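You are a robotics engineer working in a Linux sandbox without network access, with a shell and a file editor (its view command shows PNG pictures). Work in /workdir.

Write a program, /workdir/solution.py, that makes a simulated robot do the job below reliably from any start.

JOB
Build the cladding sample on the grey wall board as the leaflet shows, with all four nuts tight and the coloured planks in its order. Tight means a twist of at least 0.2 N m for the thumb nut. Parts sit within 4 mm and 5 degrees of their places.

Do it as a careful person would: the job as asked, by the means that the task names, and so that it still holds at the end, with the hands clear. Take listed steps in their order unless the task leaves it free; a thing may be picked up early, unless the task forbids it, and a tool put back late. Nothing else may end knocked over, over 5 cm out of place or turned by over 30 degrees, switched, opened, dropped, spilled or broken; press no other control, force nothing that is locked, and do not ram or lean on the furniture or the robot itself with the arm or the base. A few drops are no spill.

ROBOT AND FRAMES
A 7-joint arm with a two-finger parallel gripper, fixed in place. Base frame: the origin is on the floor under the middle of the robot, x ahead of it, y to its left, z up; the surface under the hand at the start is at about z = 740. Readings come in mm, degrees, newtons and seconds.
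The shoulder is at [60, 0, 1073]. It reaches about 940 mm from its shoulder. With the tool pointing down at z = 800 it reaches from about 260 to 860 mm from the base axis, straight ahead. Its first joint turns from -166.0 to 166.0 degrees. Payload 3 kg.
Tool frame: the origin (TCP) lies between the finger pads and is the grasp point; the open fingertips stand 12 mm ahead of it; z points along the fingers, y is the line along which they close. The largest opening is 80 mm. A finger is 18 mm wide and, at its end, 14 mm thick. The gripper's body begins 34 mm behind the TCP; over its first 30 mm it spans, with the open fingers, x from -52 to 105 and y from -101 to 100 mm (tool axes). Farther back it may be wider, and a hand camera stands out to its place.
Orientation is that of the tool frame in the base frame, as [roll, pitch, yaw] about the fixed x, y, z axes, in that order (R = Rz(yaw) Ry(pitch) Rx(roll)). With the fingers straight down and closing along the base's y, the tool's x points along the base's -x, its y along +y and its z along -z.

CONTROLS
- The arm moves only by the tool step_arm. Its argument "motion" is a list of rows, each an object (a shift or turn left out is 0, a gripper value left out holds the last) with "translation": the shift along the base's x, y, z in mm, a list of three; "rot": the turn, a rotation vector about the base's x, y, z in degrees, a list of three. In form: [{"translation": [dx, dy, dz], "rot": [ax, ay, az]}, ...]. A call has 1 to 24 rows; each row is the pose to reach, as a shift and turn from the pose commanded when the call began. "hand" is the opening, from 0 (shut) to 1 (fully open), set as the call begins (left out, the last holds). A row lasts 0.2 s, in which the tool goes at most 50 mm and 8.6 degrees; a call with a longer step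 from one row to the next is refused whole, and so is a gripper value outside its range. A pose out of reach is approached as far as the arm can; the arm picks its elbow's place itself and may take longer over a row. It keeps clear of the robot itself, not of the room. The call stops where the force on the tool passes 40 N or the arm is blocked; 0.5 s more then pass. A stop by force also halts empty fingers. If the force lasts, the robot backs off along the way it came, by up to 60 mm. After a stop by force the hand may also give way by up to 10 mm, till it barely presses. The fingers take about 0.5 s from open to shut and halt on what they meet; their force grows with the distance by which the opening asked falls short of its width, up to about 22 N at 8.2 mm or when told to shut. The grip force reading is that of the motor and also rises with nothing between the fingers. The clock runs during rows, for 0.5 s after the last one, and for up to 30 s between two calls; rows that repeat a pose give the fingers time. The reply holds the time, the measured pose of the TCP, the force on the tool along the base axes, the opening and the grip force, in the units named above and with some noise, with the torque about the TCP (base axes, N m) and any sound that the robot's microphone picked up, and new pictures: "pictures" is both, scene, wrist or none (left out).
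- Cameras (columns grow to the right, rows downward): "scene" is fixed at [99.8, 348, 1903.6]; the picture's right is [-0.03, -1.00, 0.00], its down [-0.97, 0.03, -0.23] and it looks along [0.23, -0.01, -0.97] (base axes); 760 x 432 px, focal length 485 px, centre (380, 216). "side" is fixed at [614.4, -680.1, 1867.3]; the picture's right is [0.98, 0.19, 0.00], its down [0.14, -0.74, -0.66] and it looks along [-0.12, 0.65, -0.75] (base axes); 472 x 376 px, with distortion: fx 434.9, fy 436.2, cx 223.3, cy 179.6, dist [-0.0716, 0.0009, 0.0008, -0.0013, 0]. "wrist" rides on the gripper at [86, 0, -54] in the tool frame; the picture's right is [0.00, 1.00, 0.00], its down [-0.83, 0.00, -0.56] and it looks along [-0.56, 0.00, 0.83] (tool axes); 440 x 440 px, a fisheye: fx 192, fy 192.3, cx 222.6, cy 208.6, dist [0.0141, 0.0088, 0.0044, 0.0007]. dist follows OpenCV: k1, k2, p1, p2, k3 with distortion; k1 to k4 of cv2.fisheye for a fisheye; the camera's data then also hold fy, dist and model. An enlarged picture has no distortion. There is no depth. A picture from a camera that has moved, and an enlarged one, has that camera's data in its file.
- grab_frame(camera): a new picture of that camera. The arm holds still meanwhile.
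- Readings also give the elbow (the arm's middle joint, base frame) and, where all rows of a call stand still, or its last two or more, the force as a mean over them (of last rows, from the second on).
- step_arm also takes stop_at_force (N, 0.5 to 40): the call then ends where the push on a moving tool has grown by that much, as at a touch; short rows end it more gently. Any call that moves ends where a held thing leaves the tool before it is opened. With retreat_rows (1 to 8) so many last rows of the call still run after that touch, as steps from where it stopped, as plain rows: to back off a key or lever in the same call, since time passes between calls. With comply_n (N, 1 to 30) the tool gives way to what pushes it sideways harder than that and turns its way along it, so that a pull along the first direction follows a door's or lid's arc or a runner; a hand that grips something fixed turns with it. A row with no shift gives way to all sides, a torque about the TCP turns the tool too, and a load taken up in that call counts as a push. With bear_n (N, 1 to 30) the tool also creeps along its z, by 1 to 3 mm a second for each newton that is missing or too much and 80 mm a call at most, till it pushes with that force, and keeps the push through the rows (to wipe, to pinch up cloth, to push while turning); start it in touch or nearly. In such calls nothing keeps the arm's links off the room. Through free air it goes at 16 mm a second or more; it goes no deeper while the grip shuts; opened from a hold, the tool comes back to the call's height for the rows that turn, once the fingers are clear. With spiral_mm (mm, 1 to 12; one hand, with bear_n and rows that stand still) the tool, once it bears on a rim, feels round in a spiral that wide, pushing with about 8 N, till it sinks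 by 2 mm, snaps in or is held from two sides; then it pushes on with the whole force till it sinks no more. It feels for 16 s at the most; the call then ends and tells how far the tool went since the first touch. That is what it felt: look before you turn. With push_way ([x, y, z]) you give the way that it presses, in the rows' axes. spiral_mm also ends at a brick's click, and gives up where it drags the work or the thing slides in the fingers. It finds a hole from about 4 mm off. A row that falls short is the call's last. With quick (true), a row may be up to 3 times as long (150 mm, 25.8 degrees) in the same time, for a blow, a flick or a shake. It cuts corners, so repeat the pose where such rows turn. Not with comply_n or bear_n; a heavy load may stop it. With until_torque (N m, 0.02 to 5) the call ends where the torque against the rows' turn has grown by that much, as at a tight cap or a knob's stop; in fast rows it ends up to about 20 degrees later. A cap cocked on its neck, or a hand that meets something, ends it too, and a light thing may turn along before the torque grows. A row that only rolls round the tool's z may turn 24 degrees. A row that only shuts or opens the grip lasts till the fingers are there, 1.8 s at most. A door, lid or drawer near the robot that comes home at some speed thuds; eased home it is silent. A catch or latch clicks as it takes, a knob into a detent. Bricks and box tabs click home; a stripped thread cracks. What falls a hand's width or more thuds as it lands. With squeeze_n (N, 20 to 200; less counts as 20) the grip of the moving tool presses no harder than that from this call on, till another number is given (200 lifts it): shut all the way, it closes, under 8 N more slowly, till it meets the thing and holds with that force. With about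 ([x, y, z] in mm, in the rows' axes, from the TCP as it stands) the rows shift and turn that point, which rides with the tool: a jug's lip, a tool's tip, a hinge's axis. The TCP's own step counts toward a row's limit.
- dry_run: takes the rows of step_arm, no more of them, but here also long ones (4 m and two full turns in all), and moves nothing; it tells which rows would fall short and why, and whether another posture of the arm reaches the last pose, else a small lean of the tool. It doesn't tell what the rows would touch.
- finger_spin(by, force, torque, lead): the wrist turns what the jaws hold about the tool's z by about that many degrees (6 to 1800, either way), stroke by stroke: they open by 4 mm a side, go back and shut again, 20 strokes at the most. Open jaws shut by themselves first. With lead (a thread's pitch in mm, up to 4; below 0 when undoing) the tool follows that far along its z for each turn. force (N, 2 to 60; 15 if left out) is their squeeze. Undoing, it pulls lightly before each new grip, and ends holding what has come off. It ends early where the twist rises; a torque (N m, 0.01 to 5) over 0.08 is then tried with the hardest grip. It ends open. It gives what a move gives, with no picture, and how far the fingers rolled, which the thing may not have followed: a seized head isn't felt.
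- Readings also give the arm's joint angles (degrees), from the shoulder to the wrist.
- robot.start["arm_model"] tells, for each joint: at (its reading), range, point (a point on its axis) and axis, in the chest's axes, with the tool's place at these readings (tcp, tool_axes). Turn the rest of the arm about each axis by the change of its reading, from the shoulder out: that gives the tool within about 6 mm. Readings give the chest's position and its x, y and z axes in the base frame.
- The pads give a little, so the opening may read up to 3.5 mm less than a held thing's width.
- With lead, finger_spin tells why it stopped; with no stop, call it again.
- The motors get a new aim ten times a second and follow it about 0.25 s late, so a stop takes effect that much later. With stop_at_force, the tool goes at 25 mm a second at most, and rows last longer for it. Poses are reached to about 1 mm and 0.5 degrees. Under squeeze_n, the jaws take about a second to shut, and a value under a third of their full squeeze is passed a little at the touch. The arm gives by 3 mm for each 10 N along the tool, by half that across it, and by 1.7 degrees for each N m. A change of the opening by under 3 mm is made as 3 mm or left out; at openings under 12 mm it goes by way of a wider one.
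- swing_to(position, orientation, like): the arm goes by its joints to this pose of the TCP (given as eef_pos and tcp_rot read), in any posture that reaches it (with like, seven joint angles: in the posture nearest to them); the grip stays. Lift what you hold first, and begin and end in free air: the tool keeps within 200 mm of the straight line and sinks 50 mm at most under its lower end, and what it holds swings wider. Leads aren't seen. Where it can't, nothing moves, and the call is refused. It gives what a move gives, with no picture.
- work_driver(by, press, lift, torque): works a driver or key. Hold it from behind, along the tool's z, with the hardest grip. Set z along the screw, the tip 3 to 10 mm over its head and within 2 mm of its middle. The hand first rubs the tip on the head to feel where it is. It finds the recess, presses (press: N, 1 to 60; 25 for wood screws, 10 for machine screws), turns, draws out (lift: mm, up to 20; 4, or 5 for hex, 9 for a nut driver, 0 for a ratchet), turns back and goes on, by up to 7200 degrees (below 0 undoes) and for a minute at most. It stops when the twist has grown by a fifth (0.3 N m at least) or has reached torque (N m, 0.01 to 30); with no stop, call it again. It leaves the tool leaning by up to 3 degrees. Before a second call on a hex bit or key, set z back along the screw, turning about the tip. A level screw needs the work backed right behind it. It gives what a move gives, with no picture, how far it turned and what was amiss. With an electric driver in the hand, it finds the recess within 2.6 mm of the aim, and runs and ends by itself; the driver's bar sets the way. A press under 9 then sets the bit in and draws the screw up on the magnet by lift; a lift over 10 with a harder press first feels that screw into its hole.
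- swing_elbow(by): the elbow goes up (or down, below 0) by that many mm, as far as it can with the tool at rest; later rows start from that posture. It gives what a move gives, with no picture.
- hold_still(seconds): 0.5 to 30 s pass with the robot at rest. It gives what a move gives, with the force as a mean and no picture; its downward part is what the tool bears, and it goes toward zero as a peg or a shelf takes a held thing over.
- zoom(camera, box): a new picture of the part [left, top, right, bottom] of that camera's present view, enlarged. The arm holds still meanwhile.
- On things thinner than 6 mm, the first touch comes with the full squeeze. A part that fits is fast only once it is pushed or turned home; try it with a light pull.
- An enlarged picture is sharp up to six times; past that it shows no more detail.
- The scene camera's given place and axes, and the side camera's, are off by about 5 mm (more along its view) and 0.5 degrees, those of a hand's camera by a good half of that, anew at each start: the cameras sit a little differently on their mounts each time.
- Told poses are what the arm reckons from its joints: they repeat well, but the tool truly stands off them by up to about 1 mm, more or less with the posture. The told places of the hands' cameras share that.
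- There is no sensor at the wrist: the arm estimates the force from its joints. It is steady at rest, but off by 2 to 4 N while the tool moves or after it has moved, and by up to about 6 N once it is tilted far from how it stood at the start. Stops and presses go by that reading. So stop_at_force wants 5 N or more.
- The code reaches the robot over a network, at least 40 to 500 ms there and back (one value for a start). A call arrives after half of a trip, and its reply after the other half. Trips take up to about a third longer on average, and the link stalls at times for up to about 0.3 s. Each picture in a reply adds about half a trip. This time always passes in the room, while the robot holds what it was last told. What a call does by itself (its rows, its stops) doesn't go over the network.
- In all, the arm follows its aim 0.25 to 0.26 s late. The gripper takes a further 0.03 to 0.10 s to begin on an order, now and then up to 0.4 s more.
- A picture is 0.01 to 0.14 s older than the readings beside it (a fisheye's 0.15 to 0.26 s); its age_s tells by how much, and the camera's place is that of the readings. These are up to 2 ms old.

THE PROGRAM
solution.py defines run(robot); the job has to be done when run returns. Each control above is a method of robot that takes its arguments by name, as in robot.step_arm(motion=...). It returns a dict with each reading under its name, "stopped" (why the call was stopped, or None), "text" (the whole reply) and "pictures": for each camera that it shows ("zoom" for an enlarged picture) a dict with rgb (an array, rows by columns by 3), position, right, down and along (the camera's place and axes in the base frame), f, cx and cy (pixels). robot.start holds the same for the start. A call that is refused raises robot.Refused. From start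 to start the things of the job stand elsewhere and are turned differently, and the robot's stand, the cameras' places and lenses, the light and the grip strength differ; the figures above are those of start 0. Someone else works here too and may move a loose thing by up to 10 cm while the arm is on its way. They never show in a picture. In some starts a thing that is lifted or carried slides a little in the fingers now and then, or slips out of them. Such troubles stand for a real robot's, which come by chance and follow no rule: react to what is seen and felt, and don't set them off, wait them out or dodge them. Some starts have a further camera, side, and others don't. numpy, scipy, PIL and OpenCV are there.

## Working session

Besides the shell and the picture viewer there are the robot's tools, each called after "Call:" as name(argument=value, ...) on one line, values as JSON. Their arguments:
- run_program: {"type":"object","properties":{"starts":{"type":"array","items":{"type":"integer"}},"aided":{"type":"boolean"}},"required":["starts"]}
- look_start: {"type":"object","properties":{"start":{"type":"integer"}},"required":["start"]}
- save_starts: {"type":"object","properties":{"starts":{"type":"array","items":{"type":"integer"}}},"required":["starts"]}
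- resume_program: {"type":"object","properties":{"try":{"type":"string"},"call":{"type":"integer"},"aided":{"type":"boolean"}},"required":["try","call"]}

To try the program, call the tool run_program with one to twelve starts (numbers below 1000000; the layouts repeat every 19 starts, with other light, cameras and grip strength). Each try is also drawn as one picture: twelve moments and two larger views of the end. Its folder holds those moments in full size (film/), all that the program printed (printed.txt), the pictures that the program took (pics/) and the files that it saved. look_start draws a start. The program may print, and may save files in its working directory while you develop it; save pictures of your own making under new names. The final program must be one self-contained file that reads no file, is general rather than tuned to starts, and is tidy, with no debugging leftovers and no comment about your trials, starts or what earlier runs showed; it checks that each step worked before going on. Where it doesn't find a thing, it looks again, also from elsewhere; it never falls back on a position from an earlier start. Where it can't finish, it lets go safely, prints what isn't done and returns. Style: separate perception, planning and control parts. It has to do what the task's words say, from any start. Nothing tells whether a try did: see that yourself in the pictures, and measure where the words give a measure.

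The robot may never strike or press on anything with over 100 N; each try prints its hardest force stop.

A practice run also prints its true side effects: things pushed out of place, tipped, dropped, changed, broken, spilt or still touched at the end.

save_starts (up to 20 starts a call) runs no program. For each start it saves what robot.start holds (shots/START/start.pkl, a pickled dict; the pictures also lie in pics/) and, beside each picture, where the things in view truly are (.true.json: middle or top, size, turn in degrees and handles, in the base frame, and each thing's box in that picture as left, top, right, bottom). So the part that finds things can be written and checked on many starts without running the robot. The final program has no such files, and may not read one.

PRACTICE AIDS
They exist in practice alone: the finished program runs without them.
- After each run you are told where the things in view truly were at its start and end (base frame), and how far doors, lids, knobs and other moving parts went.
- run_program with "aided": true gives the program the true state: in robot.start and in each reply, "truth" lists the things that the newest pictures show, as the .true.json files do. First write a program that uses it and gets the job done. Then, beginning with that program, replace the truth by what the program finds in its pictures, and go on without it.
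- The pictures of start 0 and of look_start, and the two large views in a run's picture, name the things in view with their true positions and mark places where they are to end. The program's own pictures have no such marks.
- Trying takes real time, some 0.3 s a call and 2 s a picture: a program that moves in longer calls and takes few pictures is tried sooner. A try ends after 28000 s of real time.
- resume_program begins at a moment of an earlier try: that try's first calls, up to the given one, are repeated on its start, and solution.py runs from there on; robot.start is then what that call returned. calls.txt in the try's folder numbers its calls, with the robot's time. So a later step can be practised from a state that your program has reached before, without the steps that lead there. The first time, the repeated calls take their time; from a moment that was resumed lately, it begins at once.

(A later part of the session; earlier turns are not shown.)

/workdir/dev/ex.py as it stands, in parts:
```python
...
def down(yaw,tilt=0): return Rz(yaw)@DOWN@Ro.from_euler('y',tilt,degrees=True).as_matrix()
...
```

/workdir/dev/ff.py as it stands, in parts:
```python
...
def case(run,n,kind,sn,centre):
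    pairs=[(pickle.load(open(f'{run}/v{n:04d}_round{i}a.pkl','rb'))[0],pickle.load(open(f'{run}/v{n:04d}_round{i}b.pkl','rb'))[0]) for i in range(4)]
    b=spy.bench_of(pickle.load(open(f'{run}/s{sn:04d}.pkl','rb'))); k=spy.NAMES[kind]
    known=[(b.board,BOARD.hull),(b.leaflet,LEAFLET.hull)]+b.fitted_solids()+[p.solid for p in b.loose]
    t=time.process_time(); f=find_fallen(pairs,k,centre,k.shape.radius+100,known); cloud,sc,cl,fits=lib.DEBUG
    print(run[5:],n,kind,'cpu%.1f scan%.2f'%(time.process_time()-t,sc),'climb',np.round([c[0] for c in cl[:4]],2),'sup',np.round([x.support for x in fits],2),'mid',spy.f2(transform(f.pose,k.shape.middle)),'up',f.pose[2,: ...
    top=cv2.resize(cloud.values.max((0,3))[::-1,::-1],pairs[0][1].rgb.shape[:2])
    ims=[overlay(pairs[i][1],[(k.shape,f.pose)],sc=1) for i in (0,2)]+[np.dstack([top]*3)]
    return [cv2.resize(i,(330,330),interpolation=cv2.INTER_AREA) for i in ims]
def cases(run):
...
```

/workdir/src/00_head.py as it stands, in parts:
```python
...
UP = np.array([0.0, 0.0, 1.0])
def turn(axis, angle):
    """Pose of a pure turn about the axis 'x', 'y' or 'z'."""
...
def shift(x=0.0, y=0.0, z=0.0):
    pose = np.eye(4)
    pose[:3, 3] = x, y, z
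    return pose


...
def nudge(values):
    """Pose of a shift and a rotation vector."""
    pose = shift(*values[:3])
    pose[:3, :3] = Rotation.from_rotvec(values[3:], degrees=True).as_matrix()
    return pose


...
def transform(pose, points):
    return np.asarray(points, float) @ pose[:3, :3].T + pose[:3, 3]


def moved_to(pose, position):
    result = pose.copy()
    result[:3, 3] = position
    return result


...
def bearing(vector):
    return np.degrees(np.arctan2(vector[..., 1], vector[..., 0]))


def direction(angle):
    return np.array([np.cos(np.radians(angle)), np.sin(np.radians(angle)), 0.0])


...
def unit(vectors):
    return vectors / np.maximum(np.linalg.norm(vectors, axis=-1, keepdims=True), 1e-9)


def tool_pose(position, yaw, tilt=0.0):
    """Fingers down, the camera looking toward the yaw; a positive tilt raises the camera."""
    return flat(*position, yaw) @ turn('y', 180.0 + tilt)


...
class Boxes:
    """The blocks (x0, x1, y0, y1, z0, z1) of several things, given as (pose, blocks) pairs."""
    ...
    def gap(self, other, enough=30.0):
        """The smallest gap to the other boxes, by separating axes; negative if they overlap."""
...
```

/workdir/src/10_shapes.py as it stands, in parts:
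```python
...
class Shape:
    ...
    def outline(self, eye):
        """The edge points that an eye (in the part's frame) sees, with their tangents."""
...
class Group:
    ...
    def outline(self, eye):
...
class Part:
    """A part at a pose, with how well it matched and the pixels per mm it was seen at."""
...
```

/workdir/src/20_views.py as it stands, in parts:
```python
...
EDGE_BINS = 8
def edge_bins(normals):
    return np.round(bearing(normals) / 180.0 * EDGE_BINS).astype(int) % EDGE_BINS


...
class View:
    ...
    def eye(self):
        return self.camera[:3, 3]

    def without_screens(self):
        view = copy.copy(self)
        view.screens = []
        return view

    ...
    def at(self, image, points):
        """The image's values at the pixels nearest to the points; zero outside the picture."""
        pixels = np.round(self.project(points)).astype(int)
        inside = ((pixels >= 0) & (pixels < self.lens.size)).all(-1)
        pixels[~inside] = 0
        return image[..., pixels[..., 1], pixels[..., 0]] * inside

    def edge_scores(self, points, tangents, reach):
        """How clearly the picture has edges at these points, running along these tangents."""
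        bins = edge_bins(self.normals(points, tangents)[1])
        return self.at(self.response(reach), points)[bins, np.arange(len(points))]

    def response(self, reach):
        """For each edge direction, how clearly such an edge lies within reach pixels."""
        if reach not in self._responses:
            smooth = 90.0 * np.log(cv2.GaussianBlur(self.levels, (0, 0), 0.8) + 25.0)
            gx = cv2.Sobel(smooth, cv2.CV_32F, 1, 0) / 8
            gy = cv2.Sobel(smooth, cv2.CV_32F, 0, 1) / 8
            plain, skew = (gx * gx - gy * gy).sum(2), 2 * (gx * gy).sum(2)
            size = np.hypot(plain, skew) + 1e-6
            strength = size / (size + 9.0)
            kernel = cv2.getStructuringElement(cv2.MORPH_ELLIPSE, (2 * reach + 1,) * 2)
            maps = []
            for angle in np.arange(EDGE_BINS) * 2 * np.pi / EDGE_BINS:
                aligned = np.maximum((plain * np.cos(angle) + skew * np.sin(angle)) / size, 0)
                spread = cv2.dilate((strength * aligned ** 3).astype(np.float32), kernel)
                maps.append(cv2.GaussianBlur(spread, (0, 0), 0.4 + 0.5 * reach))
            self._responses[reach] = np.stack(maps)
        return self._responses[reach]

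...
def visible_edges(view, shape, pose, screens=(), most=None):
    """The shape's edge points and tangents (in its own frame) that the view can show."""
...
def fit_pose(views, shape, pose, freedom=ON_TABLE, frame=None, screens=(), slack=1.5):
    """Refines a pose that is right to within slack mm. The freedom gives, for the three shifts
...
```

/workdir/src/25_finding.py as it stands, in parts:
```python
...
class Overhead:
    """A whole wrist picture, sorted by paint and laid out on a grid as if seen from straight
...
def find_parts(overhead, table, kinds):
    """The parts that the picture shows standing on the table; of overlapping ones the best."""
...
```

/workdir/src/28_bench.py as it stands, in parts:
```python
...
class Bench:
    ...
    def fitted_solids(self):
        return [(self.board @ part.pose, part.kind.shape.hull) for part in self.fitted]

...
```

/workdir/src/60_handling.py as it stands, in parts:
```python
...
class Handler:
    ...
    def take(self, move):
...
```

View /workdir/pics/a.png

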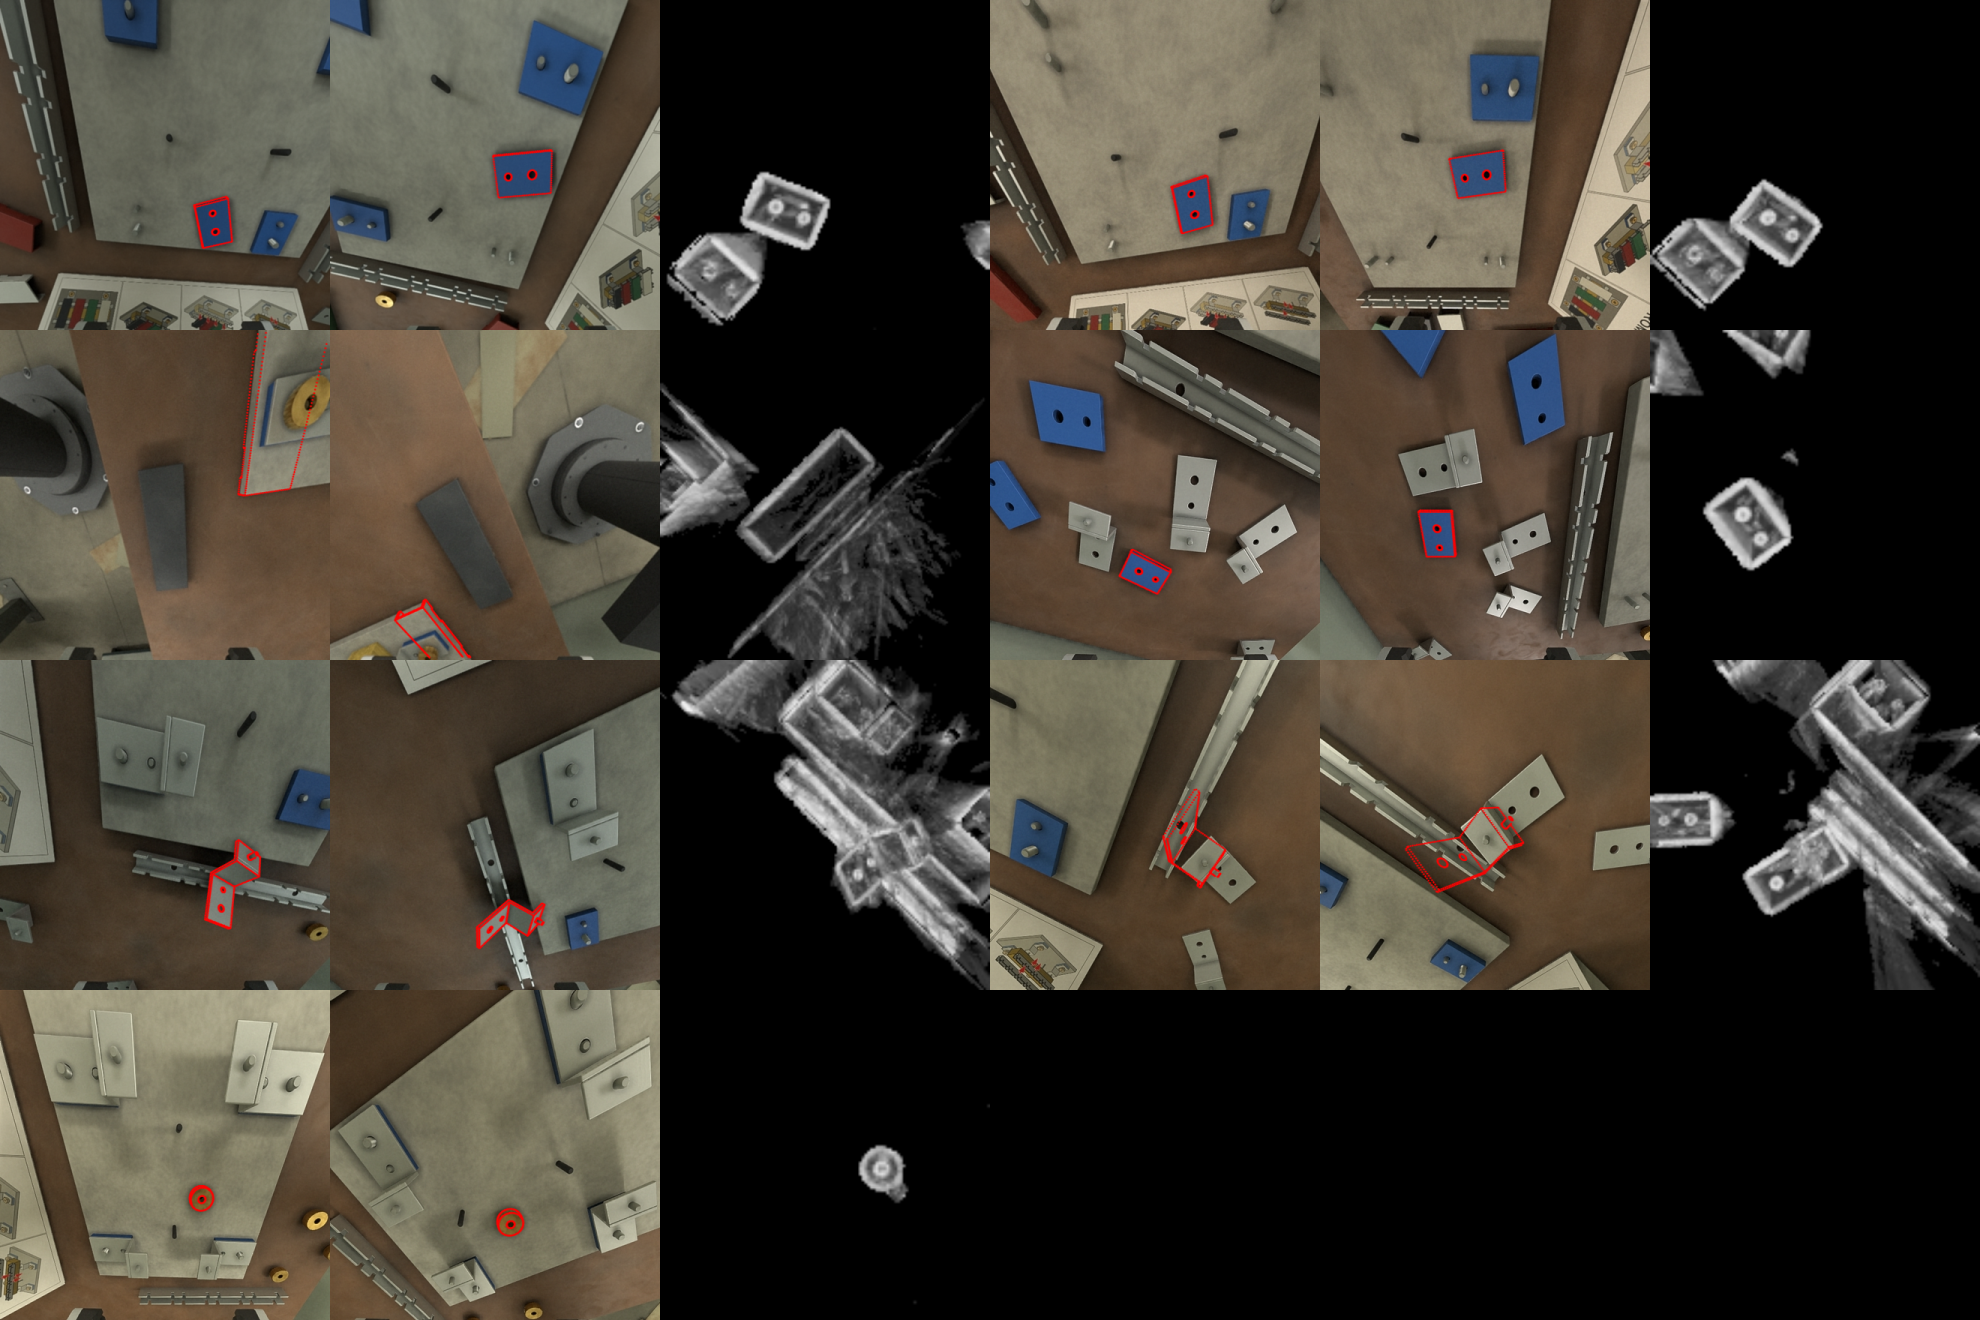

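```bash
cd /workdir; cat > src/26_strays.py <<'EOF'


# ======================================================================================
# Perception: finding a fallen part, however it lies
# ======================================================================================

ANY_WAY = (10.0,) * 6
CORE_RADIUS = 48.0


def seen_from_above(shape, up, most, radius=np.inf):
    """Some edge points, about the shape's middle, and their tangents, as they show from above."""
    points, tangents = shape.outline(shape.middle + 250.0 * up)
    near = np.flatnonzero(np.abs(points - shape.middle).max(1) < radius)
    chosen = near[np.linspace(0, len(near) - 1, most).astype(int)]
    return points[chosen] - shape.middle, tangents[chosen]


@functools.cache
def core_templates(kind):
    """The middle stretch of a part's edges, turned every way, as (turn, points, tangents)."""
    templates = []
    for up in sphere(200):
        if bearing(up) % 360.0 < 360.0 / kind.turns + 5.0:
            points, tangents = seen_from_above(kind.shape, up, 60, CORE_RADIUS)
            turns = (turn('z', yaw) @ turn_between(up, UP) for yaw in range(0, 360, 12))
            templates += [(way, transform(way, points), transform(way, tangents)) for way in turns]
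    return templates


def unexplained_edges(view, known, scale):
    """The view's edge response, without the edges of the known things."""
    explained = np.zeros((EDGE_BINS, *view.rgb.shape[:2]), np.uint8)
    for pose, shape in known:
        points, tangents = visible_edges(view.without_screens(), shape, pose)
        pixels, normals = view.normals(transform(pose, points), tangents @ pose[:3, :3].T)
        columns, rows = np.round(pixels).astype(int).T
        explained[(edge_bins(normals) + [[-1], [0], [1]]) % EDGE_BINS, rows, columns] = 1
    width = 2 * round(3.0 * scale) + 3
    disc = cv2.getStructuringElement(cv2.MORPH_ELLIPSE, (width, width))
    return view.response(max(1, round(scale))) * [1 - cv2.dilate(one, disc) for one in explained]


class EdgeCloud:
    """For each direction and each cell of a space, how well several close views agree that an
    edge runs there which has the paint and which no known thing accounts for."""

    CELL = 2.0
    DIRECTIONS = sphere(56)[:28]

    def __init__(self, overheads, views, paint, low, size, known):
        self.low, counts = low, np.ceil(size / self.CELL).astype(int)
        points = low + self.CELL * np.indices(counts).reshape(3, -1).T
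        painted = (overhead.view.at(cv2.dilate(overhead.paints[paint], np.ones((5, 5))), points)
                   for overhead in overheads)
        points = points[sum(painted) > 0.55 * len(overheads)]
        edges = {view: unexplained_edges(view, known, view.scale(low + size * (0.5, 0.5, 0.2)))
                 for view in views}
        points = points[sum(view.at(edges[view].max(0), points) for view in views) > 0.35 * len(views)]
        cells, each = tuple(self._cells(points).T), np.arange(len(points))
        responses = {view: view.at(edges[view], points) for view in views}
        self.values = np.zeros((len(self.DIRECTIONS), *counts), np.uint8)
        for values, along in zip(self.values, self.DIRECTIONS):
            agreed = sum(responses[view][edge_bins(view.normals(points, along)[1]), each] for view in views)
            values[cells] = 255.0 * (agreed / len(views)) ** 2
        spread = ndimage.maximum_filter(self.values, (1, 2, 2, 2))
        self.smooth = ndimage.uniform_filter(spread, (1, 2, 2, 2), origin=(0, -1, -1, -1))

    def _cells(self, points):
        return np.round((points - self.low) / self.CELL).astype(int)

    def _bins(self, tangents):
        return np.abs(tangents @ self.DIRECTIONS.T).argmax(-1)

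    def scan(self, kind):
        """For each way that the part may be turned its best rough pose; the best ones first."""
        cell = 2 * self.CELL
        border = int(1.8 * min(kind.shape.radius, CORE_RADIUS) / cell) + 2
        coarse = ndimage.maximum_filter(self.values, (1, 4, 4, 4))[:, ::2, ::2, ::2]
        density = ndimage.gaussian_filter(coarse.max(0) ** 2.0, border / 4.0, mode='constant')
        places = np.column_stack(np.unravel_index(np.argsort(-density, None)[:5000], density.shape))
        coarse = np.pad(coarse, [(0, 0)] + 3 * [(border, border)])
        starts, found = (places + border) @ coarse.strides[1:], []
        for way, points, tangents in core_templates(kind):
            offsets = np.column_stack([self._bins(tangents), np.round(points / cell).astype(int)])
            sums = coarse.take((offsets @ coarse.strides)[:, None] + starts).sum(0, dtype=np.uint16)
            found.append((int(sums.max()), moved_to(way, self.low + cell * places[sums.argmax()])))
        return [pose @ shift(*-kind.shape.middle) for _, pose in sorted(found, key=lambda f: -f[0])]

    def _scores(self, poses, points, tangents):
        turned = poses[:, :3, :3].transpose(0, 2, 1)
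        cells = self._cells(points @ turned + poses[:, None, :3, 3])
        inside = ((cells >= 0) & (cells < self.values.shape[1:])).all(2)
        cells[~inside] = 0
        return (self.smooth[(self._bins(tangents @ turned), *cells.transpose(2, 0, 1))] * inside).mean(1)

    def climb(self, shape, pose):
        """Betters a rough pose, by one shift or turn at a time. Gives the score and the pose."""
        points, tangents = seen_from_above(shape, pose[2, :3], 160)
        pose = pose @ shift(*shape.middle)
        spans = max(6.0, 1.5 * (shape.radius - CORE_RADIUS)), 6.0, 6.0, 14.0, 12.0, 12.0
        for scale, axis in itertools.product((1.0, 1.0, 0.5, 0.3), (5, 4, 1, 2, 3, 0)):
            values = scale * spans[axis] * np.linspace(-1, 1, 1 + 2 * int(max(12.0, spans[axis] / 1.5)))
            poses = np.array([pose @ nudge(value * np.eye(6)[axis]) for value in values])
            scores = self._scores(poses, points, tangents) - 0.02 * np.abs(values)
            pose = poses[scores.argmax()]
        return scores.max(), pose @ shift(*-shape.middle)


def distinct(shape, poses, apart):
    """The poses that do not fill nearly the same space as an earlier one."""
    taken = []
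    for pose in poses:
        corners = transform(pose, shape.corners)
        if all(np.linalg.norm(corners[:, None] - other, axis=2).min(1).max() > apart for other in taken):
            taken.append(corners)
            yield pose


def find_fallen(pairs, table, kind, centre, span, known):
    """The part that best fits pairs of whole and close views from several sides, in any pose
    within span of the centre. The known things are given as (pose, shape)."""
    shape, views = kind.shape, [close for _, close in pairs]
    solids = [(pose, other.hull) for pose, other in known]
    low, size = np.r_[centre[:2] - span, TABLE_Z + 1.0], np.array([2 * span, 2 * span, 150.0])
    cloud = EdgeCloud([Overhead(whole) for whole, _ in pairs], views, kind.paint, low, size, known)
    rough = itertools.islice(distinct(shape, cloud.scan(kind), 6.0), 40)
    climbed = sorted((cloud.climb(shape, pose) for pose in rough), key=lambda option: -option[0])
    poses = list(itertools.islice(distinct(shape, [pose for _, pose in climbed], 2.5), 6))
    poses += [pose @ turn('z', 180.0) for pose in poses[:2] if kind is PADS]
    poses += [part.pose for whole, _ in pairs[::2]
              for part in find_parts(Overhead(whole, solids), table, [kind])]
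    fits = [fit_pose(views, shape, pose, ANY_WAY, screens=solids, slack=3.0) for pose in poses]
    walls = Boxes([(pose, other.blocks if len(other.blocks) else other.hull) for pose, other in known])
    parts = []
    for fit in fits:
        sunk = max(-Boxes([(fit.pose, shape.hull)]).gap(walls),
                   TABLE_Z - transform(fit.pose, shape.corners)[:, 2].min())
        parts.append(Part(kind, fit.pose, fit.support - 0.03 * max(0.0, sunk - 3.0), views[0].scale(centre)))
    global DEBUG
    DEBUG = cloud, climbed, parts
    return max(parts, key=lambda part: part.match)
EOF
python3 - <<'EOF'
p='/workdir/src/20_views.py'; s=open(p).read()
a=s.index("    def edge_scores("); b=s.index("    def response(")
s=s[:a]+s[b:]
open(p,'w').write(s)
p='/workdir/src/00_head.py'; s=open(p).read()
s=s.replace('''def tool_pose(''','''def turn_between(first, second):
    """The least turn that takes one direction to another."""
    axis = np.cross(first, second)
    angle = np.degrees(np.arctan2(np.linalg.norm(axis), first @ second))
    return nudge([0, 0, 0, *angle * unit(axis + (1e-6, 0, 0))])


def sphere(count):
    """Directions spread evenly, from straight up to straight down."""
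    heights = 1.0 - (2.0 * np.arange(count) + 1.0) / count
    return np.array([np.sqrt(1.0 - z * z) * direction(137.508 * i) + z * UP
                     for i, z in enumerate(heights)])


def tool_pose(''')
open(p,'w').write(s)
p='/workdir/dev/ff.py'; s=open(p).read()
s=s.replace("known=[(b.board,BOARD.hull),(b.leaflet,LEAFLET.hull)]+b.fitted_solids()+[p.solid for p in b.loose]","known=[(b.board,BOARD),(b.leaflet,LEAFLET)]+[(b.board@p.pose,p.kind.shape) for p in b.fitted]+[(p.pose,p.kind.shape) for p in b.loose]")
s=s.replace("find_fallen(pairs,k,","find_fallen(pairs,b.table,k,").replace("cloud,sc,cl,fits","cloud,cl,fits").replace("'cpu%.1f scan%.2f'%(time.process_time()-t,sc)","'cpu%.1f'%(time.process_time()-t)").replace("c[0] for c in cl[:4]],2)","c[0] for c in cl[:4]])").replace("x.support","x.match").replace("(330,330)","(220,220)")
open(p,'w').write(s)
EOF
python3 dev/ff.py runs/028_start{42,45,49} runs/031_start38
```

```text
028_start42 110 pad cpu5.1 climb [178. 178. 178. 178.] sup [1.  1.  1.  1.  1.  1.  0.8 0.8] mid 485.5 473.2 764.8 up [ 0.01 -0.   -1.  ]
028_start45 687 black plank cpu9.8 climb [133. 129. 129. 119.] sup [0.94 0.95 0.93 0.94 0.94 0.94 0.94 0.94] mid 444.3 134.3 749.8 up [-0.01 -0.    1.  ]
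028_start49 160 bracket cpu9.2 climb [105. 104. 104. 104.] sup [0.9  0.9  0.9  0.9  0.9  0.19] mid 366.5 473.6 789.4 up [0.27 0.74 0.61]
031_start38 157 bracket cpu6.8 climb [123. 123. 122. 121.] sup [0.96 0.96 0.96 0.96 0.96 0.64 0.96 0.96] mid 286.6 580.7 764.6 up [-0.  0.  1.]
031_start38 287 thumb nut cpu3.0 climb [148. 147. 147. 147.] sup [0.96 0.97 0.97 0.96 0.96 0.96] mid 424.0 357.2 768.9 up [-0.01  0.02  1.  ]
```

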